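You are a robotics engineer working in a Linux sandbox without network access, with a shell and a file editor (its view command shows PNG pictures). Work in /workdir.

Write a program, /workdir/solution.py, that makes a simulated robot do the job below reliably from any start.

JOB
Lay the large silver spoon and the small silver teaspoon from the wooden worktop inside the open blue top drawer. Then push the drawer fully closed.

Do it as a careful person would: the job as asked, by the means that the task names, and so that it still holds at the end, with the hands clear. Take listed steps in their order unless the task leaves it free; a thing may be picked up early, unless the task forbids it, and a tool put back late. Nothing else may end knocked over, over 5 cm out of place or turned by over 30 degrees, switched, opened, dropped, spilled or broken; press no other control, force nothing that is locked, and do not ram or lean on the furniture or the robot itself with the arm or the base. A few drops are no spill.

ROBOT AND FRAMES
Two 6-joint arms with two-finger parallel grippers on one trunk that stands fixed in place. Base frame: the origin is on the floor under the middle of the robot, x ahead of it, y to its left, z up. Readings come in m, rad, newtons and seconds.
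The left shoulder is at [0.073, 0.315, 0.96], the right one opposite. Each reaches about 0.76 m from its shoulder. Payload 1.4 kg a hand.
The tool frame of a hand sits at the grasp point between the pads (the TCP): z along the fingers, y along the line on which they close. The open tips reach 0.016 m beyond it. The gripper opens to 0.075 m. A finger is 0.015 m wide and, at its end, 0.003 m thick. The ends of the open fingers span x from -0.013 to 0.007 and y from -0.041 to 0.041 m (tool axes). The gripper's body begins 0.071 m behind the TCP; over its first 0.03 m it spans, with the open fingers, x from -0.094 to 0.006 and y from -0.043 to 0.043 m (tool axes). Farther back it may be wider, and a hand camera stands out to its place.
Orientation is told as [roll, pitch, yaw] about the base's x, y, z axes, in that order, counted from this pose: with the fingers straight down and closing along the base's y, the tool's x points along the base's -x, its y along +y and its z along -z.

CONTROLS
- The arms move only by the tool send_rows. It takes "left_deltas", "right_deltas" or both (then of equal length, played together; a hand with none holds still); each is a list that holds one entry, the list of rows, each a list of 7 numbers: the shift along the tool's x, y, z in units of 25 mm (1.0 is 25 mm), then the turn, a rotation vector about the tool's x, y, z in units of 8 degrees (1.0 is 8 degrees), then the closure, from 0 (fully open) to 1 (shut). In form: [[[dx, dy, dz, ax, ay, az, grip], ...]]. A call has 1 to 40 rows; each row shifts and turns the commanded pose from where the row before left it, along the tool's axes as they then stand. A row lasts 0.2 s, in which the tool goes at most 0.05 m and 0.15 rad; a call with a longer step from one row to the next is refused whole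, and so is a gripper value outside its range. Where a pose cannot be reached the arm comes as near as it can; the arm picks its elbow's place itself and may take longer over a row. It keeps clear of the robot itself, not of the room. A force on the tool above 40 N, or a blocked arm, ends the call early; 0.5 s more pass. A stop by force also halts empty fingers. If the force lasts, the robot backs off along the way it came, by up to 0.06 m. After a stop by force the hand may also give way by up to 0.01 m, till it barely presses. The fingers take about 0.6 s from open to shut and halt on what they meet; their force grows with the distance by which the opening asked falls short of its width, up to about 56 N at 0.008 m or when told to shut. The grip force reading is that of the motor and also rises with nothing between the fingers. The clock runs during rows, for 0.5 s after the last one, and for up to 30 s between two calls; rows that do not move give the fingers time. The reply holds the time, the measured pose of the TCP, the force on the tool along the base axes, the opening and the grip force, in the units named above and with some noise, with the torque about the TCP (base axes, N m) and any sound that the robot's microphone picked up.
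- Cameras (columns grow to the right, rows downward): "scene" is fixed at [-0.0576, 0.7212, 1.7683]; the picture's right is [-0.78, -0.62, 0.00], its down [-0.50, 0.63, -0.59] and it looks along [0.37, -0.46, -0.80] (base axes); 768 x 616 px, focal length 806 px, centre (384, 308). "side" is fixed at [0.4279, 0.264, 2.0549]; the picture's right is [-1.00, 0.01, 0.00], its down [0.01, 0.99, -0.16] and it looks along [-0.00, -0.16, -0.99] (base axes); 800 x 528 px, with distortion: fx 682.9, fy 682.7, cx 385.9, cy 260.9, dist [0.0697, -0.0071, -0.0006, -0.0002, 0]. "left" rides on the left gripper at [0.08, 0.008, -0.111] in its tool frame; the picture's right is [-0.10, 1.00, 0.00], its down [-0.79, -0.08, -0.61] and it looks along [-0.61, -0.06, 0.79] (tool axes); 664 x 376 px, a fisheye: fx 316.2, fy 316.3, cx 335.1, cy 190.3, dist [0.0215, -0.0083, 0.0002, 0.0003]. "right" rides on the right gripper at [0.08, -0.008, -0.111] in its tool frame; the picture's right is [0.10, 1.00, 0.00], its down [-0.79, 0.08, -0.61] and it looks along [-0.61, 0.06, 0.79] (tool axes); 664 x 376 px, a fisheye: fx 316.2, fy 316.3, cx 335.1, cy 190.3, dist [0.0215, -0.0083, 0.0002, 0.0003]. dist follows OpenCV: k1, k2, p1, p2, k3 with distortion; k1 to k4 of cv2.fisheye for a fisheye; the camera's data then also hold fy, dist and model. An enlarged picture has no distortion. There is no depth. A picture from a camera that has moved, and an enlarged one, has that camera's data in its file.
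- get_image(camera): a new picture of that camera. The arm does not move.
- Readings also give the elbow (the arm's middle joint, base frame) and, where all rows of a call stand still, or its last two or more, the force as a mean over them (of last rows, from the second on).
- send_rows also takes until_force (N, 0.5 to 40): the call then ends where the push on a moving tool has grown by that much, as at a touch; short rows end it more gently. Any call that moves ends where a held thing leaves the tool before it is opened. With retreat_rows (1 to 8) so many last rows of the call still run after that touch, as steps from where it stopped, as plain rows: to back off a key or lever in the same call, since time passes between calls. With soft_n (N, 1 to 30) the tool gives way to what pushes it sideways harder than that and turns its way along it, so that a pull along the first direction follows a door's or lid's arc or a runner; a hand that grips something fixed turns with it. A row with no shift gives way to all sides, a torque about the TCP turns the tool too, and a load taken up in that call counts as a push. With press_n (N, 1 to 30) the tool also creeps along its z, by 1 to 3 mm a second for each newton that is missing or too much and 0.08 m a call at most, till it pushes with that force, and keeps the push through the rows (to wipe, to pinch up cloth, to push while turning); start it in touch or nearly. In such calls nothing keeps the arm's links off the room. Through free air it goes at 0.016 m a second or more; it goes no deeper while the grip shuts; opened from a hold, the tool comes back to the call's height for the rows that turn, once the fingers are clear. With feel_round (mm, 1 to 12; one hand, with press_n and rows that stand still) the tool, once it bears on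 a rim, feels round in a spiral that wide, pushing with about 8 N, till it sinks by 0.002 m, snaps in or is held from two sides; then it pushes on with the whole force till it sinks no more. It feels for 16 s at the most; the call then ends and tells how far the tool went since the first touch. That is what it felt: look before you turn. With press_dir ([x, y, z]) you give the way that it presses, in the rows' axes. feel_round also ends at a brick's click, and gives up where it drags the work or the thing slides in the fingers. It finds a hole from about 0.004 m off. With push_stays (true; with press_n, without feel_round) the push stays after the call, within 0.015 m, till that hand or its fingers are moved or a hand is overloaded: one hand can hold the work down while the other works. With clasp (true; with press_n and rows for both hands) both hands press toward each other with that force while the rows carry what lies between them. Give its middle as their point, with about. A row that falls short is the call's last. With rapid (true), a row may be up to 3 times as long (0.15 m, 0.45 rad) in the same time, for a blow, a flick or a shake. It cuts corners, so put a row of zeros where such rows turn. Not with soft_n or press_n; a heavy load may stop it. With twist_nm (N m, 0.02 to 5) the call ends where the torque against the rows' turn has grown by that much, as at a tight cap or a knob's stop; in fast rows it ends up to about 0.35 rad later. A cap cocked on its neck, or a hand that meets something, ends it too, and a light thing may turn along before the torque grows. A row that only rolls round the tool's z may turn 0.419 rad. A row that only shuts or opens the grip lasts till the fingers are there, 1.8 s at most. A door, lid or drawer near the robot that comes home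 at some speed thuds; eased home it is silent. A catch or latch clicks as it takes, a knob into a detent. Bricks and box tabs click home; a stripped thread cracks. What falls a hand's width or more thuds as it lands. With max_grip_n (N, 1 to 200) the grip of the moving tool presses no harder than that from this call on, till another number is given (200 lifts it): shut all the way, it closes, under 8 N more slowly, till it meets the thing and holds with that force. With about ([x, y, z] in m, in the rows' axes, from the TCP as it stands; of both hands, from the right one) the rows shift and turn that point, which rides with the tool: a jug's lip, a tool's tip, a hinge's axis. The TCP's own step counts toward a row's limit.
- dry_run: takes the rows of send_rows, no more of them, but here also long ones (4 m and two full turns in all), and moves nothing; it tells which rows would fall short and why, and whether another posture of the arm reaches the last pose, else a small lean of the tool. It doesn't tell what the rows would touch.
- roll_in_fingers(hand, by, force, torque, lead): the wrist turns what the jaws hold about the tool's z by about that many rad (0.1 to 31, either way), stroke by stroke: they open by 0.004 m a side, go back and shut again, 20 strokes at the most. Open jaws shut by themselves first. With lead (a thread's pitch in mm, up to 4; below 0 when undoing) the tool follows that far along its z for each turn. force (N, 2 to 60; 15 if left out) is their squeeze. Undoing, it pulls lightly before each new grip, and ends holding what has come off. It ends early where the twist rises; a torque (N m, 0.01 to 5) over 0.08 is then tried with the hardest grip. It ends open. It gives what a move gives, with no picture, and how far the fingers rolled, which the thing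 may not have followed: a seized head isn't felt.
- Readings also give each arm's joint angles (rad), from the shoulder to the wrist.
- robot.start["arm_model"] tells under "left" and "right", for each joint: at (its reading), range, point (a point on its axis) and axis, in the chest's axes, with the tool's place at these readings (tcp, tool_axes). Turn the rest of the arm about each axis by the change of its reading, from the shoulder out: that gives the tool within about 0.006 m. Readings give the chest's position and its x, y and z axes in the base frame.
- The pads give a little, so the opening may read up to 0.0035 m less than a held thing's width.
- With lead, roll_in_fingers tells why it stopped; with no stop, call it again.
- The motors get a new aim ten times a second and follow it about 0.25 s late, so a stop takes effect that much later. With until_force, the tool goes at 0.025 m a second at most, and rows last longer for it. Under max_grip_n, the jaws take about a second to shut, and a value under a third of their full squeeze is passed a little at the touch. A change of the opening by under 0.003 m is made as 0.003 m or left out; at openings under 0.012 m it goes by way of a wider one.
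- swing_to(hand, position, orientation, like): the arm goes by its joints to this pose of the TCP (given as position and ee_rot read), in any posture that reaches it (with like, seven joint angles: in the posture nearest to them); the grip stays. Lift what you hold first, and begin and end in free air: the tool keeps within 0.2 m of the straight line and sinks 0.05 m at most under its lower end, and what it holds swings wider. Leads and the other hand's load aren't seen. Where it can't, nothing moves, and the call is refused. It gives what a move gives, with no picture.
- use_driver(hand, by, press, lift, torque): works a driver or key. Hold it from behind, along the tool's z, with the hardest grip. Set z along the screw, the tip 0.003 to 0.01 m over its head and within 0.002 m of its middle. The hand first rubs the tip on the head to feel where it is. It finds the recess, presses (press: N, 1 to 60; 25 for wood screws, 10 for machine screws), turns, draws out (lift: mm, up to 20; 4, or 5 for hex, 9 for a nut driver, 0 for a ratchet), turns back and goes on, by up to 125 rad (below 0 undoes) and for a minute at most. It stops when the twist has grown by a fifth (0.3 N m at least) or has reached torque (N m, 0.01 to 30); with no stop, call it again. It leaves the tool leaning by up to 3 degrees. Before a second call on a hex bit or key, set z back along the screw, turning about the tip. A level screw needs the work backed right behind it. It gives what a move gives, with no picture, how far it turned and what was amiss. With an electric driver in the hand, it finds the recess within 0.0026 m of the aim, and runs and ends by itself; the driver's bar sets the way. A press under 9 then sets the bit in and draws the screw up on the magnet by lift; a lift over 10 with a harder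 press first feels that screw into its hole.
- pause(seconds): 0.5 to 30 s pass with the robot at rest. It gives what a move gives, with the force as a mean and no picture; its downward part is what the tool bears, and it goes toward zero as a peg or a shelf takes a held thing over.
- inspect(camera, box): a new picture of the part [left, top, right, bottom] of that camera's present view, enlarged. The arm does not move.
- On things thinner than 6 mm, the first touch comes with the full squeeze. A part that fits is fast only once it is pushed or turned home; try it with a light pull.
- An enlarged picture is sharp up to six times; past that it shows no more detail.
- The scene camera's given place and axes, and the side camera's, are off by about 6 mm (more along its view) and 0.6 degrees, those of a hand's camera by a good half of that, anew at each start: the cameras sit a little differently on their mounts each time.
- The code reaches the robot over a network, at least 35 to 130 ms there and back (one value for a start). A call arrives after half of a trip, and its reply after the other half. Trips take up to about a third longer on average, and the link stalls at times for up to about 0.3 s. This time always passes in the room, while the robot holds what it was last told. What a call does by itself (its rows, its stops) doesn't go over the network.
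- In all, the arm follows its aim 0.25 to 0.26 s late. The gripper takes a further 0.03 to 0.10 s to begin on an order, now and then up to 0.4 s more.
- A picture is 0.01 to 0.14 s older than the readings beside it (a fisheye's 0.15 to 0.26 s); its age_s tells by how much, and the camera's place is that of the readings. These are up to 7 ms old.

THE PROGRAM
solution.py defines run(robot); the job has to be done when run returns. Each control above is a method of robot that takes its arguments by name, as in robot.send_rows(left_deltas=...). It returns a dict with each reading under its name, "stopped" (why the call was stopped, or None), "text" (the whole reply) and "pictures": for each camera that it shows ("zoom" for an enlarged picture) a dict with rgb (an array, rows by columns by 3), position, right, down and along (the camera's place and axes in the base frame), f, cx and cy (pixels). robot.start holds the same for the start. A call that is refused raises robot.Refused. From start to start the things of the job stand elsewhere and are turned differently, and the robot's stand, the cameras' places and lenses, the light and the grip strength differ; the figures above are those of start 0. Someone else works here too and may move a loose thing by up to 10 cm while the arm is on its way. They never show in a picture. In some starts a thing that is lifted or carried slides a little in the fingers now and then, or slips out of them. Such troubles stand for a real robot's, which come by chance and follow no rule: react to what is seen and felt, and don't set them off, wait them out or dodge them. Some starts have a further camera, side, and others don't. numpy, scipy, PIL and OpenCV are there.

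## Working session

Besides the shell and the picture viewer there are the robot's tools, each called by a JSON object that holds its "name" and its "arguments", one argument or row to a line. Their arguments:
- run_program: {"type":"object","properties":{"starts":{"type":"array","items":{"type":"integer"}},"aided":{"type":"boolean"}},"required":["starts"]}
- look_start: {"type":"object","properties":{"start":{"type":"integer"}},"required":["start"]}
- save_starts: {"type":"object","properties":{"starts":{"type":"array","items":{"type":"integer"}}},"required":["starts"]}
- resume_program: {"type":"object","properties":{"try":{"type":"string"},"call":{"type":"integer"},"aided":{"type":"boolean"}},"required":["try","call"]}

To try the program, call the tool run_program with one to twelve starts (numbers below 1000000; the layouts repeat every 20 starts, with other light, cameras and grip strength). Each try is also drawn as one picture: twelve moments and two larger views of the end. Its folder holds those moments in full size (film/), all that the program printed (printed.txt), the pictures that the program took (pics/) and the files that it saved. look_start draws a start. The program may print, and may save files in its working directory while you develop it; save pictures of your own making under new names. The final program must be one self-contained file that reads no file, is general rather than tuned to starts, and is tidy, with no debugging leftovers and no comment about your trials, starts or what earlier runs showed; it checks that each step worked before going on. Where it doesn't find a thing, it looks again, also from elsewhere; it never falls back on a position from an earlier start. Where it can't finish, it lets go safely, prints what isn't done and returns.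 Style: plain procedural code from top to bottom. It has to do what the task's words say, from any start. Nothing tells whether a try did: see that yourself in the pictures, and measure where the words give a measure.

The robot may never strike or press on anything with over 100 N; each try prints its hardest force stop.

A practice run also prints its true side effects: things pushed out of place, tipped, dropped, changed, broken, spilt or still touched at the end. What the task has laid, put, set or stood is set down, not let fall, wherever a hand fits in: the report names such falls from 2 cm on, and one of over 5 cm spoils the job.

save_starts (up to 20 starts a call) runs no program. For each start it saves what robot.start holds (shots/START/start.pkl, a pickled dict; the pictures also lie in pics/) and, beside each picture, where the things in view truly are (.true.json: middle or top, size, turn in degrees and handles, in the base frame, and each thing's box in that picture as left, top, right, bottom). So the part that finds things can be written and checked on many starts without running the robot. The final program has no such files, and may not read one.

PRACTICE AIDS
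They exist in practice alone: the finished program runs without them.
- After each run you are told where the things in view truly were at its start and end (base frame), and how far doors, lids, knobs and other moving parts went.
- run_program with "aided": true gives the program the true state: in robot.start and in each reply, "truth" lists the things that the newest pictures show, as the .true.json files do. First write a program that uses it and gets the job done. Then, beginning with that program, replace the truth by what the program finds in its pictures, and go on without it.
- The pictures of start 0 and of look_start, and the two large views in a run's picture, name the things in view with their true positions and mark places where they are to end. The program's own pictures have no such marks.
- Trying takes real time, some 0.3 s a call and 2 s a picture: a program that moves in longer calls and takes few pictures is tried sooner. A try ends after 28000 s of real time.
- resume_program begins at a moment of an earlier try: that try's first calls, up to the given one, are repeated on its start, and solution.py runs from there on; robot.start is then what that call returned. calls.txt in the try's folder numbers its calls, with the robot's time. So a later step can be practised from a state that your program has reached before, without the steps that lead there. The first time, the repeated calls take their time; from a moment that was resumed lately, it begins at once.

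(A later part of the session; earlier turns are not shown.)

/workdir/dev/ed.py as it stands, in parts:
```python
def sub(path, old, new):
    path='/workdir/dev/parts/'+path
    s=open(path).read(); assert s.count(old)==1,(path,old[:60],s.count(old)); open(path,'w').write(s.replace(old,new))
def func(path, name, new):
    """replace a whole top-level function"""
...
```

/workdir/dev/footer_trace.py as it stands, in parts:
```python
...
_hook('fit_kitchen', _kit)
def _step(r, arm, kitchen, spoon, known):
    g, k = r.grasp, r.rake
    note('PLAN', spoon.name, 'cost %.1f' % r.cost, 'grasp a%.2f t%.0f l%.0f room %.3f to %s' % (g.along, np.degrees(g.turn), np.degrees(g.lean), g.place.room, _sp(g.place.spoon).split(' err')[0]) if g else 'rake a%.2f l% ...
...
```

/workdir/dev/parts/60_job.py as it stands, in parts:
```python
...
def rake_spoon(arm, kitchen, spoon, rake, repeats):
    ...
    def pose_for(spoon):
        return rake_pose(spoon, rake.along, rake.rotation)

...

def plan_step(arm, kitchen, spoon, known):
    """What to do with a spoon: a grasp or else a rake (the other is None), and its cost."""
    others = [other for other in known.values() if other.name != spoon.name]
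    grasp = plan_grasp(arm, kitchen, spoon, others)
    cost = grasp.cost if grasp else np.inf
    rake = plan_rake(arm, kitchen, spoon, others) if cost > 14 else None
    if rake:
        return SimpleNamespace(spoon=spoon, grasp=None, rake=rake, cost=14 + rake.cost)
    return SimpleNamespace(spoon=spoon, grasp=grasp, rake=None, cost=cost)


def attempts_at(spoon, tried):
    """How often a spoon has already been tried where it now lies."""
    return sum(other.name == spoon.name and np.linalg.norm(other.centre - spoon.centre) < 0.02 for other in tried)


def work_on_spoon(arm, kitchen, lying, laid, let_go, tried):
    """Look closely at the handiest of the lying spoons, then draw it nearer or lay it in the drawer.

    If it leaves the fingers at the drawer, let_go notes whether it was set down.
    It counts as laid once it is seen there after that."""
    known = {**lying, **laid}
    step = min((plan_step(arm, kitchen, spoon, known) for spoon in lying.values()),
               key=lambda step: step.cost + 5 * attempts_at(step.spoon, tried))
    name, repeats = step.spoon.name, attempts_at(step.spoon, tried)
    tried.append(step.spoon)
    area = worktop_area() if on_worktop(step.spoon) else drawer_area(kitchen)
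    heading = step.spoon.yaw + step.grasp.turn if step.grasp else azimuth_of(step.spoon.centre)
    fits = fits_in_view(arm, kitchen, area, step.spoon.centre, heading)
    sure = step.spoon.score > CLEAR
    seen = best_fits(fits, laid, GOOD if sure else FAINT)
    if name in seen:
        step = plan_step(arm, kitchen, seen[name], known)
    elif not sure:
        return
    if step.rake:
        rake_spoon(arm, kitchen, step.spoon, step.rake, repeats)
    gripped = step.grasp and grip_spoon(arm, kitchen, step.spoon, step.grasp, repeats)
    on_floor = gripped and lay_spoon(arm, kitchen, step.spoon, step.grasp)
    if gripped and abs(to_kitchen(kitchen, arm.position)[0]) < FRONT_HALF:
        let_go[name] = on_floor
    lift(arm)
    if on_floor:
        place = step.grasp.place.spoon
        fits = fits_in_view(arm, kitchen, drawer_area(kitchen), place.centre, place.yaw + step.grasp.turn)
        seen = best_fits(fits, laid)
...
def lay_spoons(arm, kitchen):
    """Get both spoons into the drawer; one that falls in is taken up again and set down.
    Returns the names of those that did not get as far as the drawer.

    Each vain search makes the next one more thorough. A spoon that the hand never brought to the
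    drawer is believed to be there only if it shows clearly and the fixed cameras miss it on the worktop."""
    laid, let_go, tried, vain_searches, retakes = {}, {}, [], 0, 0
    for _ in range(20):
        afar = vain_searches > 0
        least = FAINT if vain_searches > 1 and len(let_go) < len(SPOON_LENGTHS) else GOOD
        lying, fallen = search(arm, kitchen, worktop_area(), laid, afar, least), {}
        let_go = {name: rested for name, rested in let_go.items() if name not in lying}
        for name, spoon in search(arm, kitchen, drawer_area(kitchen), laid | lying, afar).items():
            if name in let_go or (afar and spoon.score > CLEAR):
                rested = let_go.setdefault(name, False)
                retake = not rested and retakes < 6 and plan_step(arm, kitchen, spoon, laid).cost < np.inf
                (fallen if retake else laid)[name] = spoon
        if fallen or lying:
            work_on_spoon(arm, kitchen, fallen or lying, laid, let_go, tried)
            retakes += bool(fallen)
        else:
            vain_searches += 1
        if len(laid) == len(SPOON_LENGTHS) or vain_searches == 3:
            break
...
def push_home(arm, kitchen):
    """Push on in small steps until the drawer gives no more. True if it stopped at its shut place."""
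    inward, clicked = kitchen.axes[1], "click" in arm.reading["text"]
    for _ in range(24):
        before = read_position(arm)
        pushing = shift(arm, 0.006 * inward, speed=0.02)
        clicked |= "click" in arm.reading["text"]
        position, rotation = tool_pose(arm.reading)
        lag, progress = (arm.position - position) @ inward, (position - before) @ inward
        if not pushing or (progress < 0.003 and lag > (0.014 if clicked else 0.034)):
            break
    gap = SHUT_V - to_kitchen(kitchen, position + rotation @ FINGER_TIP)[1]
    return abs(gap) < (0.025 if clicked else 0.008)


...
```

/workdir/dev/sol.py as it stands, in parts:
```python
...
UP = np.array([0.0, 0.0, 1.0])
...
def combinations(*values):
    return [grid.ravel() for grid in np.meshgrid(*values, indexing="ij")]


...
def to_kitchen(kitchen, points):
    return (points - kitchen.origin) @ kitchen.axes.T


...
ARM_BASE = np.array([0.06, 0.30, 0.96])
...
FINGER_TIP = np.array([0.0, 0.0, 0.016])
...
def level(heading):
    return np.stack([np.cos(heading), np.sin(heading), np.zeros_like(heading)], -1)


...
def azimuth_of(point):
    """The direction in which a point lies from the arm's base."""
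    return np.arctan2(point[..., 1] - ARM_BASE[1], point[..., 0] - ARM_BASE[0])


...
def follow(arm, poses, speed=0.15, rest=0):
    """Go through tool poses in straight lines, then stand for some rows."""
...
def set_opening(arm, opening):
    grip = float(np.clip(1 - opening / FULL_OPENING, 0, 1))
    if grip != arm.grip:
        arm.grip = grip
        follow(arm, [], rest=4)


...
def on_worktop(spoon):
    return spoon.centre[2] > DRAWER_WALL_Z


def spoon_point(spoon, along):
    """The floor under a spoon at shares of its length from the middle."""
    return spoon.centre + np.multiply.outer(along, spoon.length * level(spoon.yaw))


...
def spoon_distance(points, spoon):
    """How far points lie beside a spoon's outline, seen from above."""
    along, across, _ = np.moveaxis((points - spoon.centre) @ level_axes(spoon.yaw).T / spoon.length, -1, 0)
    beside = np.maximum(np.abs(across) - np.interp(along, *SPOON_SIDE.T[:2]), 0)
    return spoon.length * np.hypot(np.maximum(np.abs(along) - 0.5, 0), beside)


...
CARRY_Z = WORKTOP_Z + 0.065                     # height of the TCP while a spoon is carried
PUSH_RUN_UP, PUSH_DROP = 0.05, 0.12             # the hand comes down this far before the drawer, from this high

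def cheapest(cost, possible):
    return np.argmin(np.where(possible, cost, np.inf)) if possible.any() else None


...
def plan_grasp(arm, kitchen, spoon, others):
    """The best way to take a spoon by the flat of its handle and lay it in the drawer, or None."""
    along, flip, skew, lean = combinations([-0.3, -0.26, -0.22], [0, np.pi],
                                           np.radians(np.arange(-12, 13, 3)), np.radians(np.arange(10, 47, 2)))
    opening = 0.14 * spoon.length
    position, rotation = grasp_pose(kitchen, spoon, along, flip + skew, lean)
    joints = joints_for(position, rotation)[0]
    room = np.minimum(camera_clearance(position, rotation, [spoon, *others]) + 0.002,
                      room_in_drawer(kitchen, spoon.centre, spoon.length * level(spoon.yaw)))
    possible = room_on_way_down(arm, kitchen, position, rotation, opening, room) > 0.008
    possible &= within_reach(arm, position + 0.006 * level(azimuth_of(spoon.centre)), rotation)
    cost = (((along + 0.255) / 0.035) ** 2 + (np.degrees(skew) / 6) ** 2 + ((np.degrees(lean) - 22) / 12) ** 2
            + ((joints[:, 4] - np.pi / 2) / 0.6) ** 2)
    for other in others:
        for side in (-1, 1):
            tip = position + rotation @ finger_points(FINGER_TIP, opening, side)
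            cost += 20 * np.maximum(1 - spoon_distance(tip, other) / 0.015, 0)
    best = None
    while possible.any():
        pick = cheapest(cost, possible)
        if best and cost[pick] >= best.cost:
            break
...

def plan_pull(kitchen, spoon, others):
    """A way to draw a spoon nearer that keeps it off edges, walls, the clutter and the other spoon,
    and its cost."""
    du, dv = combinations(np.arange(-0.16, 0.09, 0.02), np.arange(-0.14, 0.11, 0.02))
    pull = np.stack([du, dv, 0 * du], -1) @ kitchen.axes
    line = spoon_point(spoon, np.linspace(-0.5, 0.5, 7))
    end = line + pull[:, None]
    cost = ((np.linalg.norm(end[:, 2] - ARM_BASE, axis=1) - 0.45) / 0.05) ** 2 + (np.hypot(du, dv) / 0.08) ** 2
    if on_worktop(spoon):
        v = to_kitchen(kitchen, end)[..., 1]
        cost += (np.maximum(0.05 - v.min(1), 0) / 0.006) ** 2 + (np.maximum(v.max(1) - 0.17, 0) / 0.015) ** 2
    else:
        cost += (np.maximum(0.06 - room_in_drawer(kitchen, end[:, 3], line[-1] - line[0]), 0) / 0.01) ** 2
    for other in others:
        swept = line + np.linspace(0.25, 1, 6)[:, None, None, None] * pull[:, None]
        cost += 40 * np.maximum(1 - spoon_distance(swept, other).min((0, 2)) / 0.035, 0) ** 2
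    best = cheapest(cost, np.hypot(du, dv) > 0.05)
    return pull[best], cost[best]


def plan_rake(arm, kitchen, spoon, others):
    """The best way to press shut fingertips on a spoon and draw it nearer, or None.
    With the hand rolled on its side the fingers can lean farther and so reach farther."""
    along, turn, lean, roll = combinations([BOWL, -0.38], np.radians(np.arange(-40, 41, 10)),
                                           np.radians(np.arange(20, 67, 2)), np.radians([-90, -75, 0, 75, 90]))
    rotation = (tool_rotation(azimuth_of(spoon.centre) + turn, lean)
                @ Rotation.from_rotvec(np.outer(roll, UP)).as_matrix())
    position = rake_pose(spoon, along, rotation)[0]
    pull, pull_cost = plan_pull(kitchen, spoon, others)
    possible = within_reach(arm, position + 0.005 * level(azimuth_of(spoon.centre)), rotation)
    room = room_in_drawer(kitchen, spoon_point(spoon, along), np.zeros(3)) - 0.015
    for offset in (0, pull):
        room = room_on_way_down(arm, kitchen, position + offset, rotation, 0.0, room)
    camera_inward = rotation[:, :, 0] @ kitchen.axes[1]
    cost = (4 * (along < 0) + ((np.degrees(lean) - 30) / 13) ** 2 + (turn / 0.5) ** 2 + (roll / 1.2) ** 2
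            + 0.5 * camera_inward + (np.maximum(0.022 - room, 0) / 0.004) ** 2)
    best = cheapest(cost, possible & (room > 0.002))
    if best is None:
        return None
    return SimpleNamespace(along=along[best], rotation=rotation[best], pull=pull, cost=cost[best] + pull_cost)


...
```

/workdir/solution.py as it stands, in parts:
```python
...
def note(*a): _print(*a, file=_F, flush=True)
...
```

```bash
cd /workdir/dev && cp -r parts parts_ctx7b && python3 - <<'EOF'
from ed import sub, func
f='50_plan.py'
sub(f,'''    """The best way to take a spoon by the flat of its handle and lay it in the drawer, or None."""
    along, flip, skew, lean = combinations([-0.3, -0.26, -0.22], [0, np.pi],
                                           np.radians(np.arange(-12, 13, 3)), np.radians(np.arange(10, 47, 2)))
    opening = 0.14 * spoon.length
''','''    """The best way to take a spoon by the flat of its handle and lay it in the drawer, or None.
    In the drawer, where the hand has less room, it may grip anywhere on the handle and more askew."""
    if on_worktop(spoon):
        spots, most_skew, opening = [-0.3, -0.26, -0.22], np.radians(12), 0.14 * spoon.length
    else:
        spots, most_skew, opening = [-0.36, -0.26, -0.16, -0.06, 0.04], np.radians(30), 0.14 * spoon.length + 0.012
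    along, flip, skew, lean = combinations(spots, [0, np.pi], np.linspace(-most_skew, most_skew, 9),
                                           np.radians(np.arange(10, 47, 2)))
''')
sub(f,'''    cost = (((along + 0.255) / 0.035) ** 2 + (np.degrees(skew) / 6) ** 2 + ((np.degrees(lean) - 22) / 12) ** 2
            + ((joints[:, 4] - np.pi / 2) / 0.6) ** 2)
''','''    cost = ((2.3 * (along + 0.255) / np.ptp(spots)) ** 2 + (2 * skew / most_skew) ** 2
            + ((np.degrees(lean) - 22) / 12) ** 2 + ((joints[:, 4] - np.pi / 2) / 0.6) ** 2)
''')
func(f,'rake_pose','''
def rake_pose(spoon, along, beyond, rotation):
    """The tool's pose with the shut fingertips on a point of a spoon, or that far beyond it."""
    tip = spoon_point(spoon, along) + beyond * level(azimuth_of(spoon.centre)) + 0.002 * UP
    return tip - rotation @ FINGER_TIP, rotation
''')
func(f,'plan_pull','''
def plan_pull(kitchen, spoon, others):
    """A way to draw a spoon to a handier place that keeps it off edges, walls, the clutter and
    the other spoon, and its cost."""
    du, dv = combinations(np.arange(-0.16, 0.09, 0.02), np.arange(-0.14, 0.11, 0.02))
    pull = np.stack([du, dv, 0 * du], -1) @ kitchen.axes
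    line = spoon_point(spoon, np.linspace(-0.5, 0.5, 7))
    end = line + pull[:, None]
    u, v, _ = np.moveaxis(to_kitchen(kitchen, end), -1, 0)
    cost = (np.hypot(du, dv) / 0.08) ** 2
    if on_worktop(spoon):
        cost += ((np.linalg.norm(end[:, 2] - ARM_BASE, axis=1) - 0.45) / 0.05) ** 2
        cost += (np.maximum(0.05 - v.min(1), 0) / 0.006) ** 2 + (np.maximum(v.max(1) - 0.17, 0) / 0.015) ** 2
    else:
        cost += ((u[:, 3] - HANDY_IN_DRAWER[0]) / 0.02) ** 2 + ((v[:, 3] - HANDY_IN_DRAWER[1]) / 0.01) ** 2
    for other in others:
        swept = line + np.linspace(0.25, 1, 6)[:, None, None, None] * pull[:, None]
        nearness = np.maximum(1 - spoon_distance(swept, other).min((0, 2)) / 0.035, 0)
        cost += (40 if on_worktop(spoon) else 12) * nearness ** 2
    best = cheapest(cost, np.hypot(du, dv) > 0.05)
    return pull[best], cost[best]
''')
sub(f,'def plan_rake(arm, kitchen, spoon, others):','def plan_rake(arm, kitchen, spoon, others, beyond):')
sub(f,'position = rake_pose(spoon, along, rotation)[0]','position = rake_pose(spoon, along, beyond, rotation)[0]')
sub(f,'''    return SimpleNamespace(along=along[best], rotation=rotation[best], pull=pull, cost=cost[best] + pull_cost)''',
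'''    return SimpleNamespace(along=along[best], beyond=beyond, rotation=rotation[best], pull=pull,
                           cost=cost[best] + pull_cost)''')
sub(f,'''PUSH_RUN_UP, PUSH_DROP''' + ''' = 0.05, 0.12''','''HANDY_IN_DRAWER = (-0.11, -0.125)               # (u, v) at which a spoon can be gripped however it is turned
PUSH_RUN_UP, PUSH_DROP = 0.05, 0.12''')
f='60_job.py'
sub(f,'return rake_pose(spoon, rake.along, rake.rotation)','return rake_pose(spoon, rake.along, rake.beyond, rake.rotation)')
func(f,'attempts_at','')
func(f,'plan_step','''
def plan_step(arm, kitchen, spoon, known, tried):
    """What to do with a spoon: a grasp or else a rake (the other is None), and its cost.
    Vain tries at the place where it lies add to the cost and change a rake's aim."""
    others = [other for other in known.values() if other.name != spoon.name]
    repeats = sum(other.name == spoon.name and np.linalg.norm(other.centre - spoon.centre) < 0.02 for other in tried)
    grasp = plan_grasp(arm, kitchen, spoon, others)
    cost = grasp.cost if grasp else np.inf
    rake = plan_rake(arm, kitchen, spoon, others, 0.006 * (repeats % 3)) if cost > 14 else None
    if rake:
        grasp, cost = None, 14 + rake.cost
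    return SimpleNamespace(spoon=spoon, grasp=grasp, rake=rake, repeats=repeats, cost=cost + 5 * repeats)
''')
sub(f,'''    step = min((plan_step(arm, kitchen, spoon, known) for spoon in lying.values()),
               key=lambda step: step.cost + 5 * attempts_at(step.spoon, tried))
    name, repeats = step.spoon.name, attempts_at(step.spoon, tried)
    tried.append(step.spoon)
''','''    step = min((plan_step(arm, kitchen, spoon, known, tried) for spoon in lying.values()), key=lambda step: step.cost)
    name = step.spoon.name
''')
sub(f,'''        step = plan_step(arm, kitchen, seen[name], known)
    elif not sure:
        return
''','''        step = plan_step(arm, kitchen, seen[name], known, tried)
    tried.append(step.spoon)
    if name not in seen and not sure:
        return
''')
sub(f,'step.rake, repeats)','step.rake, step.repeats)')
sub(f,'step.grasp, repeats)','step.grasp, step.repeats)')
sub(f,"retakes < 6 and plan_step(arm, kitchen, spoon, laid).cost < np.inf","retakes < 10 and plan_step(arm, kitchen, spoon, laid, tried).cost < np.inf")
sub(f,"for _ in range(20):","for _ in range(24):")
EOF
sed -i 's/^def _step(r, arm, kitchen, spoon, known):/def _step(r, arm, kitchen, spoon, known, tried):/; s/'"'"'cost %.1f'"'"' % r.cost/'"'"'cost %.1f rep %d'"'"' % (r.cost, r.repeats)/' footer_trace.py
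cat > footer_drop.py <<'EOF'

_carry = plan_carry; _dropped = set()
def plan_carry(arm, kitchen, spoon, grasp, position, rotation):
    path = _carry(arm, kitchen, spoon, grasp, position, rotation)
    if on_worktop(spoon) and spoon.name not in _dropped and position[2] < 0.85:
        rng = np.random.default_rng(int(abs(position[0]) * 1e6))
        mids = [p - grasp.along * spoon.length * level(np.arctan2(-R[1, 0], -R[0, 0]) - grasp.turn) for p, R in path]
        ok = [i for i, m in enumerate(mids) if to_kitchen(kitchen, m)[1] < -0.012]
        if ok:
            k = ok[int(len(ok) * rng.uniform() ** 2)] + 1; _dropped.add(spoon.name)
            follow(arm, path[:k], speed=0.1); set_opening(arm, 0.025); set_opening(arm, 0.0); note('DROP', spoon.name, to_kitchen(kitchen, mids[k - 1]))
            return path[k - 1:]
    return path
EOF
sh build.sh && cat footer_drop.py >> ../solution.py && awk 'length>120' sol.py; grep -n -A3 'def work_on_spoon' sol.py | head -3; python3 -c "
import ast;ast.parse(open('/workdir/solution.py').read())"
```

```text
1213:def work_on_spoon(arm, kitchen, lying, laid, let_go, tried):
1214-    """Look closely at the handiest of the lying spoons, then draw it nearer or lay it in the drawer.
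1215-
```

{"name": "run_program", "arguments": {
  "starts": [440,441,442,443,444,446,449,451,452,457],
  "aided": true
}}

```text
start 440: the program ran to its end; ended at 569 s after 261 calls; force stops 0; side effects: teaspoon was dropped, not set down; snack spoon was dropped, not set down; picture: runs/031_start440/film.png
truly, at the start (base frame, m): spoon middle [0.582, 0.353, 0.919], turned 121.0 degrees; top shake counter drawer inside top [0.64, 0.168, 0.76], turned -45.0 degrees; teaspoon middle [0.553, 0.277, 0.917], turned 135.0 degrees; top shake counter drawer middle [0.593, 0.121, 0.778], slid to 0.32 (shut 0.0, open 0.475); gym towel middle [0.543, -0.324, 1.132], its own corners [[0.639, -0.222, 1.019], [0.444, -0.405, 1.032], [0.455, -0.423, 1.026], [0.645, -0.238, 1.037]], 12% lying open; shaker cup middle [0.622, 0.622, 0.985], turned 135.0 degrees
truly, at the end (base frame, m): spoon middle [0.727, 0.442, 0.769], turned 99.0 degrees; teaspoon middle [0.734, 0.341, 0.767], turned 155.0 degrees; top shake counter drawer middle [0.819, 0.347, 0.778], slid to -0.0 (shut 0.0, open 0.475); gym towel middle [0.543, -0.324, 1.132], its own corners [[0.639, -0.222, 1.019], [0.444, -0.405, 1.032], [0.455, -0.423, 1.026], [0.645, -0.238, 1.037]], 12% lying open
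truly, parts that move: top shake counter drawer slides from 0 (shut) to 475 (open) mm: 320 at the start, 0 to 320 on the way, -0 at the end; shake mixer power switch slides from 0 (shut) to 16 (open) mm: 0 at the start, 0 to 0 on the way, 0 at the end; third shake counter drawer slides from 0 (shut) to 475 (open) mm: 0 at the start, 0 to 0 on the way, 0 at the end; second shake counter drawer slides from 0 (shut) to 475 (open) mm: 0 at the start, 0 to 0 on the way, 0 at the end
The teaspoon lies in the drawer.
The spoon lies in the drawer.
The drawer is shut.
grip+ set_- grip+ set_+ grip+ set_- grip- rake grip+ set_+ push+ calls 261 t 568.9

start 441: the program ran to its end; ended at 441 s after 212 calls; force stops 0; side effects: snack spoon was dropped, not set down; teaspoon was dropped, not set down; picture: runs/031_start441/film.png
truly, at the start (base frame, m): spoon middle [0.598, 0.363, 0.919], turned 130.0 degrees; top shake counter drawer inside top [0.64, 0.168, 0.76], turned -45.0 degrees; teaspoon middle [0.577, 0.266, 0.917], turned -34.0 degrees; top shake counter drawer middle [0.593, 0.121, 0.778], slid to 0.32 (shut 0.0, open 0.475); gym towel middle [0.543, -0.324, 1.132], its own corners [[0.639, -0.222, 1.019], [0.444, -0.405, 1.032], [0.455, -0.423, 1.026], [0.645, -0.238, 1.037]], 12% lying open; shaker cup middle [0.622, 0.622, 0.985], turned 135.0 degrees
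truly, at the end (base frame, m): spoon middle [0.745, 0.343, 0.769], turned 116.0 degrees; teaspoon middle [0.782, 0.371, 0.767], turned -47.0 degrees; top shake counter drawer middle [0.819, 0.347, 0.778], slid to -0.0 (shut 0.0, open 0.475); gym towel middle [0.543, -0.324, 1.132], its own corners [[0.639, -0.222, 1.019], [0.444, -0.405, 1.032], [0.455, -0.423, 1.026], [0.645, -0.238, 1.037]], 12% lying open
truly, parts that move: top shake counter drawer slides from 0 (shut) to 475 (open) mm: 320 at the start, 0 to 320 on the way, -0 at the end; shake mixer power switch slides from 0 (shut) to 16 (open) mm: 0 at the start, 0 to 0 on the way, 0 at the end; second shake counter drawer slides from 0 (shut) to 475 (open) mm: 0 at the start, 0 to 0 on the way, 0 at the end; third shake counter drawer slides from 0 (shut) to 475 (open) mm: 0 at the start, 0 to 0 on the way, 0 at the end
The teaspoon lies in the drawer.
The spoon lies in the drawer.
The drawer is shut.
grip+ set_- rake grip+ set_+ grip+ set_- grip+ set_+ push+ calls 212 t 441.3

start 442: the program ran to its end; ended at 555 s after 255 calls; force stops 0; side effects: teaspoon was dropped, not set down; snack spoon was dropped, not set down; picture: runs/031_start442/film.png
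truly, at the start (base frame, m): spoon middle [0.546, 0.273, 0.919], turned 163.0 degrees; top shake counter drawer inside top [0.64, 0.027, 0.76], turned -45.0 degrees; teaspoon middle [0.553, 0.136, 0.917], turned 135.0 degrees; top shake counter drawer middle [0.593, -0.02, 0.778], slid to 0.32 (shut 0.0, open 0.475); gym towel middle [0.543, -0.465, 1.132], its own corners [[0.639, -0.363, 1.019], [0.444, -0.546, 1.032], [0.455, -0.564, 1.026], [0.645, -0.38, 1.037]], 12% lying open; shaker cup middle [0.622, 0.481, 0.985], turned 135.0 degrees; shaker lid middle [0.622, 0.481, 1.077], turned 135.0 degrees
truly, at the end (base frame, m): spoon middle [0.69, 0.219, 0.768], turned 136.0 degrees; teaspoon middle [0.666, 0.302, 0.771], turned -117.0 degrees; top shake counter drawer middle [0.819, 0.206, 0.778], slid to -0.0 (shut 0.0, open 0.475); gym towel middle [0.543, -0.465, 1.132], its own corners [[0.639, -0.363, 1.019], [0.444, -0.546, 1.032], [0.455, -0.564, 1.026], [0.645, -0.38, 1.037]], 12% lying open
truly, parts that move: top shake counter drawer slides from 0 (shut) to 475 (open) mm: 320 at the start, 0 to 320.1 on the way, -0 at the end; shake mixer power switch slides from 0 (shut) to 16 (open) mm: 0 at the start, 0 to 0 on the way, 0 at the end; second shake counter drawer slides from 0 (shut) to 475 (open) mm: 0 at the start, 0 to 0 on the way, 0 at the end; third shake counter drawer slides from 0 (shut) to 475 (open) mm: 0 at the start, 0 to 0 on the way, 0 at the end
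The teaspoon lies in the drawer.
The spoon lies in the drawer.
The drawer is shut.
grip- grip+ set_- rake grip+ set_+ grip+ set_- rake grip+ set_- grip+ set_+ push+ calls 255 t 555.0

start 443: the program ran to its end; ended at 498 s after 232 calls; force stops 0; side effects: snack spoon was dropped, not set down; teaspoon was dropped, not set down; picture: runs/031_start443/film.png
truly, at the start (base frame, m): spoon middle [0.634, 0.229, 0.919], turned 146.0 degrees; top shake counter drawer inside top [0.64, 0.027, 0.76], turned -45.0 degrees; teaspoon middle [0.648, 0.104, 0.917], turned -47.0 degrees; top shake counter drawer middle [0.593, -0.02, 0.778], slid to 0.32 (shut 0.0, open 0.475); gym towel middle [0.543, -0.465, 1.132], its own corners [[0.639, -0.363, 1.019], [0.444, -0.546, 1.032], [0.455, -0.564, 1.026], [0.645, -0.38, 1.037]], 12% lying open; shaker cup middle [0.622, 0.481, 0.985], turned 135.0 degrees; whey tablet middle [0.73, 0.281, 0.922], turned 135.0 degrees; shaker lid middle [0.622, 0.481, 1.077], turned 135.0 degrees; whey tablet middle [0.74, 0.243, 0.922], turned -175.0 degrees; whey tablet dish middle [0.746, 0.265, 0.917], turned 135.0 degrees
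truly, at the end (base frame, m): spoon middle [0.704, 0.226, 0.769], turned 141.0 degrees; teaspoon middle [0.81, 0.195, 0.767], turned -63.0 degrees; top shake counter drawer middle [0.819, 0.206, 0.778], slid to -0.0 (shut 0.0, open 0.475); gym towel middle [0.543, -0.465, 1.132], its own corners [[0.639, -0.363, 1.019], [0.444, -0.546, 1.032], [0.455, -0.564, 1.026], [0.645, -0.38, 1.037]], 12% lying open
truly, parts that move: top shake counter drawer slides from 0 (shut) to 475 (open) mm: 320 at the start, 0 to 320.2 on the way, -0 at the end; shake mixer power switch slides from 0 (shut) to 16 (open) mm: 0 at the start, 0 to 0 on the way, 0 at the end; second shake counter drawer slides from 0 (shut) to 475 (open) mm: 0 at the start, 0 to 0 on the way, 0 at the end; third shake counter drawer slides from 0 (shut) to 475 (open) mm: 0 at the start, 0 to 0 on the way, 0 at the end; shake mixer cup holder turns from 0 (shut) to 360 (open) degrees: -0 at the start, -0 to -0 on the way, -0 at the end
The teaspoon lies in the drawer.
The spoon lies in the drawer.
The drawer is shut.
grip+ set_- grip- grip+ set_+ grip+ set_- grip+ set_+ push+ calls 232 t 498.4

start 444: the program ran to its end; ended at 1078 s after 485 calls; force stops 1, the hardest at 40 N; side effects: teaspoon was dropped, not set down; snack spoon was dropped, not set down; picture: runs/031_start444/film.png
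truly, at the start (base frame, m): spoon middle [0.576, 0.387, 0.919], turned -63.0 degrees; top shake counter drawer inside top [0.64, 0.168, 0.76], turned -45.0 degrees; teaspoon middle [0.553, 0.277, 0.917], turned 135.0 degrees; top shake counter drawer middle [0.593, 0.121, 0.778], slid to 0.32 (shut 0.0, open 0.475); gym towel middle [0.543, -0.324, 1.132], its own corners [[0.639, -0.222, 1.019], [0.444, -0.405, 1.032], [0.455, -0.423, 1.026], [0.645, -0.238, 1.037]], 12% lying open; shaker cup middle [0.622, 0.622, 0.985], turned 135.0 degrees
truly, at the end (base frame, m): spoon middle [0.789, 0.424, 0.768], turned -56.0 degrees; teaspoon middle [0.697, 0.469, 0.768], turned -80.0 degrees; top shake counter drawer middle [0.819, 0.347, 0.778], slid to -0.0 (shut 0.0, open 0.475); gym towel middle [0.543, -0.324, 1.132], its own corners [[0.639, -0.222, 1.019], [0.444, -0.405, 1.032], [0.455, -0.423, 1.026], [0.645, -0.238, 1.037]], 12% lying open
truly, parts that move: top shake counter drawer slides from 0 (shut) to 475 (open) mm: 320 at the start, 0 to 320 on the way, -0 at the end; shake mixer power switch slides from 0 (shut) to 16 (open) mm: 0 at the start, 0 to 0 on the way, 0 at the end; second shake counter drawer slides from 0 (shut) to 475 (open) mm: 0 at the start, 0 to 0 on the way, 0 at the end; third shake counter drawer slides from 0 (shut) to 475 (open) mm: 0 at the start, 0 to 0 on the way, 0 at the end
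Not done: the teaspoon is in the drawer but was not set down, and could not be taken up again.
Not done: the spoon is in the drawer but was not set down, and could not be taken up again.
The drawer is shut.
grip+ set_- rake grip- rake rake grip- grip- grip- grip- grip- grip- grip+ set_- push+ calls 485 t 1077.7

start 446: the program ran to its end; ended at 470 s after 231 calls; force stops 0; side effects: teaspoon was dropped, not set down; snack spoon was dropped, not set down; picture: runs/031_start446/film.png
truly, at the start (base frame, m): spoon middle [0.553, 0.279, 0.919], turned 150.0 degrees; top shake counter drawer inside top [0.604, 0.062, 0.76], turned -45.0 degrees; teaspoon middle [0.538, 0.166, 0.917], turned -31.0 degrees; top shake counter drawer middle [0.557, 0.015, 0.778], slid to 0.32 (shut 0.0, open 0.475); gym towel middle [0.508, -0.43, 1.132], its own corners [[0.603, -0.328, 1.019], [0.409, -0.511, 1.032], [0.42, -0.529, 1.026], [0.61, -0.344, 1.037]], 12% lying open; shaker cup middle [0.587, 0.516, 0.985], turned 135.0 degrees; shaker lid middle [0.587, 0.516, 1.077], turned 135.0 degrees; shaker cup middle [0.672, 0.46, 0.985], turned 135.0 degrees; shaker lid middle [0.672, 0.46, 1.077], turned 135.0 degrees
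truly, at the end (base frame, m): spoon middle [0.722, 0.255, 0.768], turned 137.0 degrees; teaspoon middle [0.773, 0.215, 0.768], turned -12.0 degrees; top shake counter drawer middle [0.784, 0.241, 0.778], slid to -0.0 (shut 0.0, open 0.475); gym towel middle [0.508, -0.43, 1.132], its own corners [[0.603, -0.328, 1.019], [0.409, -0.511, 1.032], [0.42, -0.529, 1.026], [0.61, -0.344, 1.037]], 12% lying open
truly, parts that move: top shake counter drawer slides from 0 (shut) to 475 (open) mm: 320 at the start, 0 to 320 on the way, -0 at the end; shake mixer power switch slides from 0 (shut) to 16 (open) mm: 0 at the start, 0 to 0 on the way, 0 at the end; second shake counter drawer slides from 0 (shut) to 475 (open) mm: 0 at the start, 0 to 0 on the way, 0 at the end; third shake counter drawer slides from 0 (shut) to 475 (open) mm: 0 at the start, 0 to 0 on the way, 0 at the end
The spoon lies in the drawer.
The teaspoon lies in the drawer.
The drawer is shut.
grip+ set_- grip+ set_- grip+ set_+ grip+ set_- grip+ set_+ push+ calls 231 t 470.1

start 449: the program ran to its end; ended at 614 s after 303 calls; force stops 0; side effects: snack spoon was dropped, not set down; teaspoon was dropped, not set down; picture: runs/031_start449/film.png
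truly, at the start (base frame, m): spoon middle [0.677, 0.118, 0.919], turned -33.0 degrees; top shake counter drawer inside top [0.71, 0.027, 0.76], turned -45.0 degrees; teaspoon middle [0.735, 0.165, 0.917], turned 138.0 degrees; top shake counter drawer middle [0.663, -0.02, 0.778], slid to 0.32 (shut 0.0, open 0.475); gym towel middle [0.614, -0.465, 1.132], its own corners [[0.709, -0.363, 1.019], [0.515, -0.546, 1.032], [0.526, -0.564, 1.026], [0.716, -0.38, 1.037]], 12% lying open; shaker cup middle [0.693, 0.481, 0.985], turned 135.0 degrees
truly, at the end (base frame, m): spoon middle [0.902, 0.208, 0.768], turned -75.0 degrees; teaspoon middle [0.79, 0.243, 0.767], turned 92.0 degrees; top shake counter drawer middle [0.89, 0.206, 0.778], slid to -0.0 (shut 0.0, open 0.475); gym towel middle [0.614, -0.465, 1.132], its own corners [[0.709, -0.363, 1.019], [0.515, -0.546, 1.032], [0.526, -0.564, 1.026], [0.716, -0.38, 1.037]], 12% lying open
truly, parts that move: top shake counter drawer slides from 0 (shut) to 475 (open) mm: 320 at the start, 0 to 321.1 on the way, -0 at the end; shake mixer power switch slides from 0 (shut) to 16 (open) mm: 0 at the start, 0 to 0 on the way, 0 at the end; second shake counter drawer slides from 0 (shut) to 475 (open) mm: 0 at the start, 0 to 0 on the way, 0 at the end; third shake counter drawer slides from 0 (shut) to 475 (open) mm: 0 at the start, 0 to 0 on the way, 0 at the end; shake mixer cup holder turns from 0 (shut) to 360 (open) degrees: -0 at the start, -0 to -0 on the way, -0 at the end
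The spoon lies in the drawer.
The teaspoon lies in the drawer.
The drawer is shut.
grip+ set_- rake grip- grip+ set_+ rake grip+ set_- grip+ set_+ push+ calls 303 t 614.3

start 451: the program ran to its end; ended at 921 s after 383 calls; force stops 0; side effects: teaspoon was dropped, not set down; snack spoon was dropped, not set down; picture: runs/031_start451/film.png
truly, at the start (base frame, m): spoon middle [0.665, 0.199, 0.919], turned -42.0 degrees; top shake counter drawer inside top [0.71, -0.044, 0.76], turned -45.0 degrees; teaspoon middle [0.623, 0.065, 0.917], turned 135.0 degrees; top shake counter drawer middle [0.663, -0.091, 0.778], slid to 0.32 (shut 0.0, open 0.475); gym towel middle [0.614, -0.536, 1.132], its own corners [[0.709, -0.434, 1.019], [0.515, -0.617, 1.032], [0.526, -0.635, 1.026], [0.716, -0.45, 1.037]], 12% lying open; shaker cup middle [0.693, 0.41, 0.985], turned 135.0 degrees
truly, at the end (base frame, m): spoon middle [0.867, 0.247, 0.768], turned -55.0 degrees; teaspoon middle [0.854, 0.288, 0.767], turned 112.0 degrees; top shake counter drawer middle [0.89, 0.135, 0.778], slid to -0.0 (shut 0.0, open 0.475); gym towel middle [0.614, -0.536, 1.132], its own corners [[0.709, -0.434, 1.019], [0.515, -0.617, 1.032], [0.526, -0.635, 1.026], [0.716, -0.45, 1.037]], 12% lying open
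truly, parts that move: top shake counter drawer slides from 0 (shut) to 475 (open) mm: 320 at the start, -0 to 328.8 on the way, -0 at the end; shake mixer power switch slides from 0 (shut) to 16 (open) mm: 0 at the start, 0 to 0 on the way, 0 at the end; shake mixer cup holder turns from 0 (shut) to 360 (open) degrees: -0 at the start, -0 to -0 on the way, -0 at the end; second shake counter drawer slides from 0 (shut) to 475 (open) mm: 0 at the start, 0 to 0 on the way, 0 at the end; third shake counter drawer slides from 0 (shut) to 475 (open) mm: 0 at the start, 0 to 0 on the way, 0 at the end
Not done: the spoon is in the drawer but was not set down, and could not be taken up again.
Not done: the teaspoon is in the drawer but was not set down, and could not be taken up again.
The drawer is shut.
grip+ set_- rake rake rake rake rake rake rake rake rake rake grip+ set_- push+ calls 383 t 921.3

start 452: the program ran to its end; ended at 502 s after 243 calls; force stops 0; side effects: snack spoon was dropped, not set down; teaspoon was dropped, not set down; picture: runs/031_start452/film.png
truly, at the start (base frame, m): spoon middle [0.729, 0.078, 0.919], turned 144.0 degrees; top shake counter drawer inside top [0.675, -0.009, 0.76], turned -45.0 degrees; teaspoon middle [0.588, 0.1, 0.917], turned 135.0 degrees; top shake counter drawer middle [0.628, -0.056, 0.778], slid to 0.32 (shut 0.0, open 0.475); gym towel middle [0.578, -0.5, 1.132], its own corners [[0.674, -0.398, 1.019], [0.48, -0.582, 1.032], [0.49, -0.6, 1.026], [0.68, -0.415, 1.037]], 12% lying open; shaker cup middle [0.658, 0.445, 0.985], turned 135.0 degrees
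truly, at the end (base frame, m): spoon middle [0.777, 0.209, 0.769], turned 171.0 degrees; teaspoon middle [0.726, 0.172, 0.767], turned 159.0 degrees; top shake counter drawer middle [0.854, 0.171, 0.778], slid to -0.0 (shut 0.0, open 0.475); gym towel middle [0.578, -0.5, 1.132], its own corners [[0.674, -0.398, 1.019], [0.48, -0.582, 1.032], [0.49, -0.6, 1.026], [0.68, -0.415, 1.037]], 12% lying open
truly, parts that move: top shake counter drawer slides from 0 (shut) to 475 (open) mm: 320 at the start, 0 to 320 on the way, -0 at the end; shake mixer power switch slides from 0 (shut) to 16 (open) mm: 0 at the start, 0 to 0 on the way, 0 at the end; second shake counter drawer slides from 0 (shut) to 475 (open) mm: 0 at the start, 0 to 0 on the way, 0 at the end; third shake counter drawer slides from 0 (shut) to 475 (open) mm: 0 at the start, 0 to 0 on the way, 0 at the end; shake mixer cup holder turns from 0 (shut) to 360 (open) degrees: -0 at the start, -0 to -0 on the way, -0 at the end
The teaspoon lies in the drawer.
The spoon lies in the drawer.
The drawer is shut.
grip+ set_- rake grip+ set_+ rake grip+ set_- rake grip+ set_+ push+ calls 243 t 502.4

start 457: the program ran to its end; ended at 721 s after 378 calls; force stops 0; side effects: snack spoon was dropped, not set down; teaspoon was dropped, not set down; picture: runs/031_start457/film.png
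truly, at the start (base frame, m): spoon middle [0.764, 0.124, 0.919], turned -36.0 degrees; top shake counter drawer inside top [0.71, 0.027, 0.76], turned -45.0 degrees; teaspoon middle [0.636, 0.189, 0.917], turned -126.0 degrees; top shake counter drawer middle [0.663, -0.02, 0.778], slid to 0.32 (shut 0.0, open 0.475); gym towel middle [0.614, -0.465, 1.132], its own corners [[0.709, -0.363, 1.019], [0.515, -0.546, 1.032], [0.526, -0.564, 1.026], [0.716, -0.38, 1.037]], 12% lying open; shaker cup middle [0.693, 0.481, 0.985], turned 135.0 degrees
truly, at the end (base frame, m): spoon middle [0.865, 0.152, 0.768], turned -32.0 degrees; teaspoon middle [0.767, 0.248, 0.767], turned 176.0 degrees; top shake counter drawer middle [0.89, 0.206, 0.778], slid to -0.0 (shut 0.0, open 0.475); gym towel middle [0.614, -0.465, 1.132], its own corners [[0.709, -0.363, 1.019], [0.515, -0.546, 1.032], [0.526, -0.564, 1.026], [0.716, -0.38, 1.037]], 12% lying open
truly, parts that move: top shake counter drawer slides from 0 (shut) to 475 (open) mm: 320 at the start, 0 to 320 on the way, -0 at the end; shake mixer power switch slides from 0 (shut) to 16 (open) mm: 0 at the start, 0 to 0 on the way, 0 at the end; second shake counter drawer slides from 0 (shut) to 475 (open) mm: 0 at the start, 0 to 0 on the way, 0 at the end; third shake counter drawer slides from 0 (shut) to 475 (open) mm: 0 at the start, 0 to 0 on the way, 0 at the end
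The teaspoon lies in the drawer.
The spoon lies in the drawer.
The drawer is shut.
rake grip+ set_- grip+ set_+ rake grip+ set_- grip- grip- grip- grip+ set_+ push+ calls 378 t 721.0
```

```bash
cd /workdir; for s in 444 451; do echo == $s; awk '/^DROP/{c=1} c' runs/031_start$s/trace.txt | grep -E '^(DROP|EVENT|TRACK|PLAN)|stopped|reach' | awk '/^PLAN/{p=$0;next} {if(p){print p;p=""} print}' | sed -E 's/ step \[[^]]*\]//; s/lag\[[^]]*\] //; s/ room [0-9.]+ to .*//' | cut -c1-150 | head -48; done
```

```text
== 444
DROP teaspoon [-0.115  -0.0201  0.9773]
EVENT set_down False o0.0000 spo k[-177   98  919] y341 t0 tea k[-138  -59  765] y179 t155
PLAN teaspoon cost 17.8 rep 0 rake a0.33 l28 pull [ 0.04 -0.06]
TRACK hover tea k[-158  -52  767] y176.0 s0.05(0.00 0.00 0.23) err[21 -5] -3.4 tip [ 0.3   4.98 40.94]
EVENT rake_spoon None o0.0000 spo k[-177   98  919] y341 t0 tea k[-137  -58  765] y179 t155
PLAN teaspoon cost 10.7 rep 1 grasp a-0.36 t210 l36
TRACK hover tea k[-156  -71  767] y184.2 s0.08(0.58 0.71 0.00) err[19 11] 4.8 tip [-0.42 -9.77 40.6 ]
TRACK hover tea k[-159  -75  769] y184.9 s0.32(0.57 0.69 0.15) err[23 14] 5.5 tip [-0.36 -1.49 28.33]
TRACK touch tea k[-154  -73  776] y184.5 s0.09(0.05 0.06 0.12) err[18 13] 5.1 tip [-0.36 -0.99  5.11]
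EVENT grip_spoon False o0.0312 spo k[-177   98  919] y341 t0 tea k[-137  -58  765] y179 t155
PLAN teaspoon cost 27.6 rep 2 rake a0.33 l26 pull [ 0.04 -0.06]
TRACK hover tea k[-155  -52  766] y176.0 s0.21(0.00 0.49 0.16) err[19 -5] -3.4 tip [ 0.25 -5.8  39.61]
EVENT rake_spoon None o0.0000 spo k[-177   98  919] y341 t0 tea k[-129  -55  768] y241 t176
PLAN teaspoon cost 35.7 rep 3 rake a0.33 l20 pull [ 0.04 -0.06]
TRACK hover tea k[-150  -64  766] y256.9 s0.31(0.31 0.12 0.41) err[  3 -13] -5.4 tip [ 0.36  0.77 41.93]
EVENT rake_spoon None o0.0000 spo k[-177   98  919] y341 t0 tea k[-151  -74  768] y323 t176
PLAN teaspoon cost 7.2 rep 1 grasp a-0.16 t165 l28
TRACK hover tea k[-144  -84  765] y316.1 s0.40(0.52 0.70 0.25) err[11 -2] -7.3 tip [-0.17 -0.59 40.77]
TRACK touch tea k[-144  -73  758] y315.2 s0.29(0.46 -0.00 0.35) err[4 6] -8.2 tip [-0.1  -5.68  4.63]
TRACK touch tea k[-142  -68  807] y315.6 s0.08(0.22 0.04 0.04) err[ 2 10] -7.8 tip [ -0.16 -15.45   3.95]
EVENT grip_spoon False o0.0299 spo k[-177   98  919] y341 t0 tea k[-151  -75  768] y323 t176
PLAN teaspoon cost 12.2 rep 2 grasp a-0.16 t165 l28
TRACK hover tea k[-142  -86  764] y315.3 s0.47(0.57 0.70 0.33) err[14 -1] -8.0 tip [-0.21 -5.96 41.46]
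TRACK hover tea k[-142  -87  763] y314.6 s0.40(0.50 0.71 0.25) err[15 -3] -8.8 tip [-0.16  0.13 33.08]
TRACK touch tea k[-144  -80  757] y314.9 s0.30(0.48 0.13 0.28) err[8 1] -8.4 tip [-0.11 -0.39  4.77]
TRACK touch tea k[-142  -78  758] y313.6 s0.29(0.50 0.08 0.27) err[9 4] -9.8 tip [-0.12 -2.49  3.81]
TRACK touch tea k[-143  -76  759] y314.9 s0.29(0.46 0.02 0.32) err[6 5] -8.5 tip [-0.09 -4.39  3.1 ]
EVENT grip_spoon False o0.0316 spo k[-177   98  919] y341 t0 tea k[-151  -75  768] y323 t176
PLAN teaspoon cost 17.2 rep 3 grasp a-0.16 t165 l28
TRACK hover tea k[-145  -85  768] y316.0 s0.44(0.53 0.70 0.30) err[12 -4] -7.4 tip [-0.18 -0.52 38.16]
TRACK touch tea k[-143  -74  758] y314.9 s0.34(0.53 0.08 0.35) err[5 5] -8.5 tip [-0.1  -5.54  4.41]
TRACK touch tea k[-143  -71  806] y316.3 s0.08(0.19 0.03 0.05) err[3 8] -7.1 tip [ -0.16 -15.15   3.59]
EVENT grip_spoon False o0.0302 spo k[-177   98  919] y341 t0 tea k[-151  -75  768] y323 t176
PLAN teaspoon cost 22.2 rep 4 grasp a-0.16 t165 l28
TRACK hover tea k[-144  -85  766] y315.5 s0.42(0.50 0.71 0.27) err[12 -2] -7.8 tip [-0.19 -6.78 39.45]
TRACK touch tea k[-143  -75  757] y314.5 s0.29(0.50 0.01 0.32) err[6 5] -8.9 tip [-0.11 -6.37  5.04]
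TRACK touch tea k[-141  -69  807] y315.7 s0.07(0.14 0.03 0.04) err[ 3 11] -7.6 tip [ -0.16 -21.49   3.61]
EVENT grip_spoon False o0.0304 spo k[-177   98  919] y341 t0 tea k[-151  -75  768] y323 t176
PLAN teaspoon cost 27.2 rep 5 grasp a-0.16 t165 l28
TRACK hover tea k[-144  -84  765] y316.0 s0.42(0.51 0.70 0.28) err[11 -2] -7.3 tip [-0.19 -7.67 39.43]
TRACK hover tea k[-141  -89  764] y314.9 s0.44(0.54 0.71 0.29) err[16 -3] -8.5 tip [-0.2   1.92 38.52]
TRACK touch tea k[-143  -75  757] y314.3 s0.30(0.48 -0.00 0.34) err[6 5] -9.1 tip [-0.09 -5.91  4.57]
  #385 settle_at<land<grip_spoon<g t850 p[0.469, 0.2566, 0.8193] F[-0.3, -0.8, 0.2] o0.0311 g0 stops so far: 1, the hardest at 40 N stopped in row 11 
EVENT grip_spoon False o0.0311 spo k[-177   98  919] y341 t0 tea k[-151  -75  768] y324 t176
PLAN teaspoon cost 32.6 rep 6 grasp a-0.26 t165 l32
TRACK hover tea k[-144  -86  763] y315.7 s0.35(0.52 0.70 0.19) err[12 -3] -8.7 tip [-0.27  1.19 40.47]
TRACK touch tea k[-148  -83  796] y315.1 s0.10(0.09 0.02 0.14) err[ 8 -3] -9.3 tip [-0.26  1.71  4.95]
EVENT grip_spoon False o0.0000 spo k[-177   98  919] y341 t0 tea k[-151  -75  768] y324 t176
== 451
DROP spoon [-0.1061 -0.0289  0.9748]
EVENT set_down False o0.0000 spo k[-96 -31 768] y356 t0 tea k[-137    3  917] y180 t0
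PLAN spoon cost 21.5 rep 0 rake a0.33 l58 pull [-0.   -0.08]
TRACK hover spo k[-96 -36 765] y357.3 s0.65(0.60 0.73 0.62) err[ 1 -5] 1.4 tip [ 0.27 -3.16 35.99]
TRACK hover spo k[-93 -35 765] y357.5 s0.64(0.59 0.69 0.62) err[ 3 -3] 1.6 tip [ 0.3  -4.18 32.86]
EVENT rake_spoon None o0.0000 spo k[-96 -32 768] y356 t0 tea k[-137    3  917] y180 t0
PLAN spoon cost 26.5 rep 1 rake a0.33 l58 pull [-0.   -0.08]
TRACK hover spo k[-95 -37 765] y357.7 s0.64(0.59 0.72 0.60) err[ 1 -5] 1.8 tip [ 0.3   0.07 34.73]
TRACK hover spo k[-93 -35 765] y357.2 s0.62(0.54 0.71 0.60) err[ 3 -3] 1.3 tip [ 0.35 -0.31 34.22]
EVENT rake_spoon None o0.0000 spo k[-96 -33 768] y356 t0 tea k[-137    3  917] y180 t0
PLAN spoon cost 36.9 rep 2 rake a0.33 l66 pull [-0.  -0.1]
TRACK hover spo k[-92 -38 765] y358.1 s0.42(0.60 0.57 0.28) err[ 4 -4] 2.2 tip [ 0.32  6.06 33.11]
TRACK hover spo k[-96 -42 766] y358.6 s0.31(0.00 0.59 0.30) err[ 0 -8] 2.7 tip [ 0.4   5.57 38.22]
EVENT rake_spoon None o0.0000 spo k[-96 -34 768] y356 t0 tea k[-137    3  917] y180 t0
PLAN spoon cost 35.1 rep 3 rake a0.33 l54 pull [-0.   -0.08]
TRACK hover spo k[-96 -41 766] y357.4 s0.53(0.00 0.73 0.74) err[ 0 -7] 1.5 tip [ 0.29  2.07 36.88]
EVENT rake_spoon None o0.0000 spo k[-92 -34 768] y355 t14 tea k[-137    3  917] y180 t0
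PLAN spoon cost 41.6 rep 4 rake a0.33 l60 pull [-0.02 -0.08]
TRACK hover spo k[-91 -28 762] y358.3 s0.13(0.45 0.63 0.02) err[1 6] 3.4 tip [ 0.33 -7.66 35.01]
TRACK hover spo k[-92 -33 766] y355.0 s0.18(0.42 0.51 0.06) err[0 1] 0.2 tip [ 0.34  8.98 18.91]
TRACK hover spo k[-86 -34 767] y353.5 s0.19(0.46 0.57 0.06) err[7 1] -1.4 tip [ 0.31  1.72 21.6 ]
EVENT rake_spoon None o0.0000 spo k[-92 -35 768] y355 t14 tea k[-137    3  917] y180 t0
PLAN spoon cost 47.3 rep 5 rake a0.33 l62 pull [-0.02 -0.08]
TRACK hover spo k[-89 -38 765] y357.7 s0.22(0.46 0.59 0.08) err[ 2 -3] 2.8 tip [ 0.34  3.72 31.74]
EVENT rake_spoon None o0.0000 spo k[-92 -36 768] y355 t14 tea k[-137    3  917] y180 t0
PLAN spoon cost 50.8 rep 6 rake a0.33 l58 pull [-0.02 -0.08]
TRACK hover spo k[-94 -42 765] y358.9 s0.33(0.46 0.65 0.18) err[-2 -6] 4.0 tip [ 0.31  2.74 34.67]
EVENT rake_spoon None o0.0000 spo k[-93 -38 768] y355 t0 tea k[-137    3  917] y180 t0
PLAN spoon cost 55.8 rep 7 rake a0.33 l58 pull [-0.02 -0.08]
TRACK hover spo k[-91 -42 765] y356.4 s0.63(0.55 0.72 0.60) err[ 2 -4] 1.6 tip [ 0.3   3.96 34.71]
TRACK hover spo k[-90 -42 765] y356.5 s0.63(0.55 0.73 0.61) err[ 3 -4] 1.6 tip [ 0.34  1.74 32.  ]
EVENT rake_spoon None o0.0000 spo k[-92 -38 768] y355 t0 tea k[-137    3  917] y180 t0
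PLAN spoon cost 61.2 rep 8 rake a0.33 l60 pull [-0.02 -0.08]
TRACK hover spo k[-90 -43 765] y356.3 s0.63(0.56 0.73 0.60) err[ 2 -5] 1.5 tip [ 0.34  5.97 34.72]
TRACK hover spo k[-88 -41 766] y355.6 s0.55(0.49 0.61 0.53) err[ 4 -2] 0.7 tip [ 0.37  0.52 26.93]
EVENT rake_spoon None o0.0000 spo k[-92 -40 768] y355 t0 tea k[-137    3  917] y180 t0
PLAN spoon cost 64.8 rep 9 rake a0.33 l56 pull [-0.02 -0.08]
TRACK hover spo k[-92 -45 765] y356.3 s0.65(0.49 0.72 0.68) err[ 1 -5] 1.4 tip [ 0.29  1.84 34.07]
EVENT rake_spoon None o0.0000 spo k[-92 -43 769] y355 t17 tea k[-137    3  917] y180 t0
PLAN teaspoon cost 7.4 rep 0 grasp a-0.22 t189 l46
TRACK hover tea k[-140    1  917] y180.1 s0.50(0.57 0.59 0.42) err[3 2] 0.3 tip [-0.2  -2.6  30.47]
TRACK touch tea k[-137    2  914] y178.7 s0.29(0.25 0.04 0.52) err[0 1] -1.1 tip [-0.23 -2.22  5.63]
TRACK touch tea k[-142    0  916] y179.7 s0.28(0.34 0.02 0.41) err[4 3] -0.1 tip [-0.23 -1.66  3.61]
EVENT grip_spoon True o0.0017 spo k[-92 -43 769] y355 t17 tea k[-133    6  921] y179 t85
DROP teaspoon [-0.1377 -0.0389  0.9749]
EVENT set_down False o0.0000 spo k[-94 -36 769] y350 t17 tea k[-133  -12  767] y158 t18
EVENT push_home True o0.0000 spo k[-93 304 768] y350 t14 tea k[-131  324  767] y157 t18
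```

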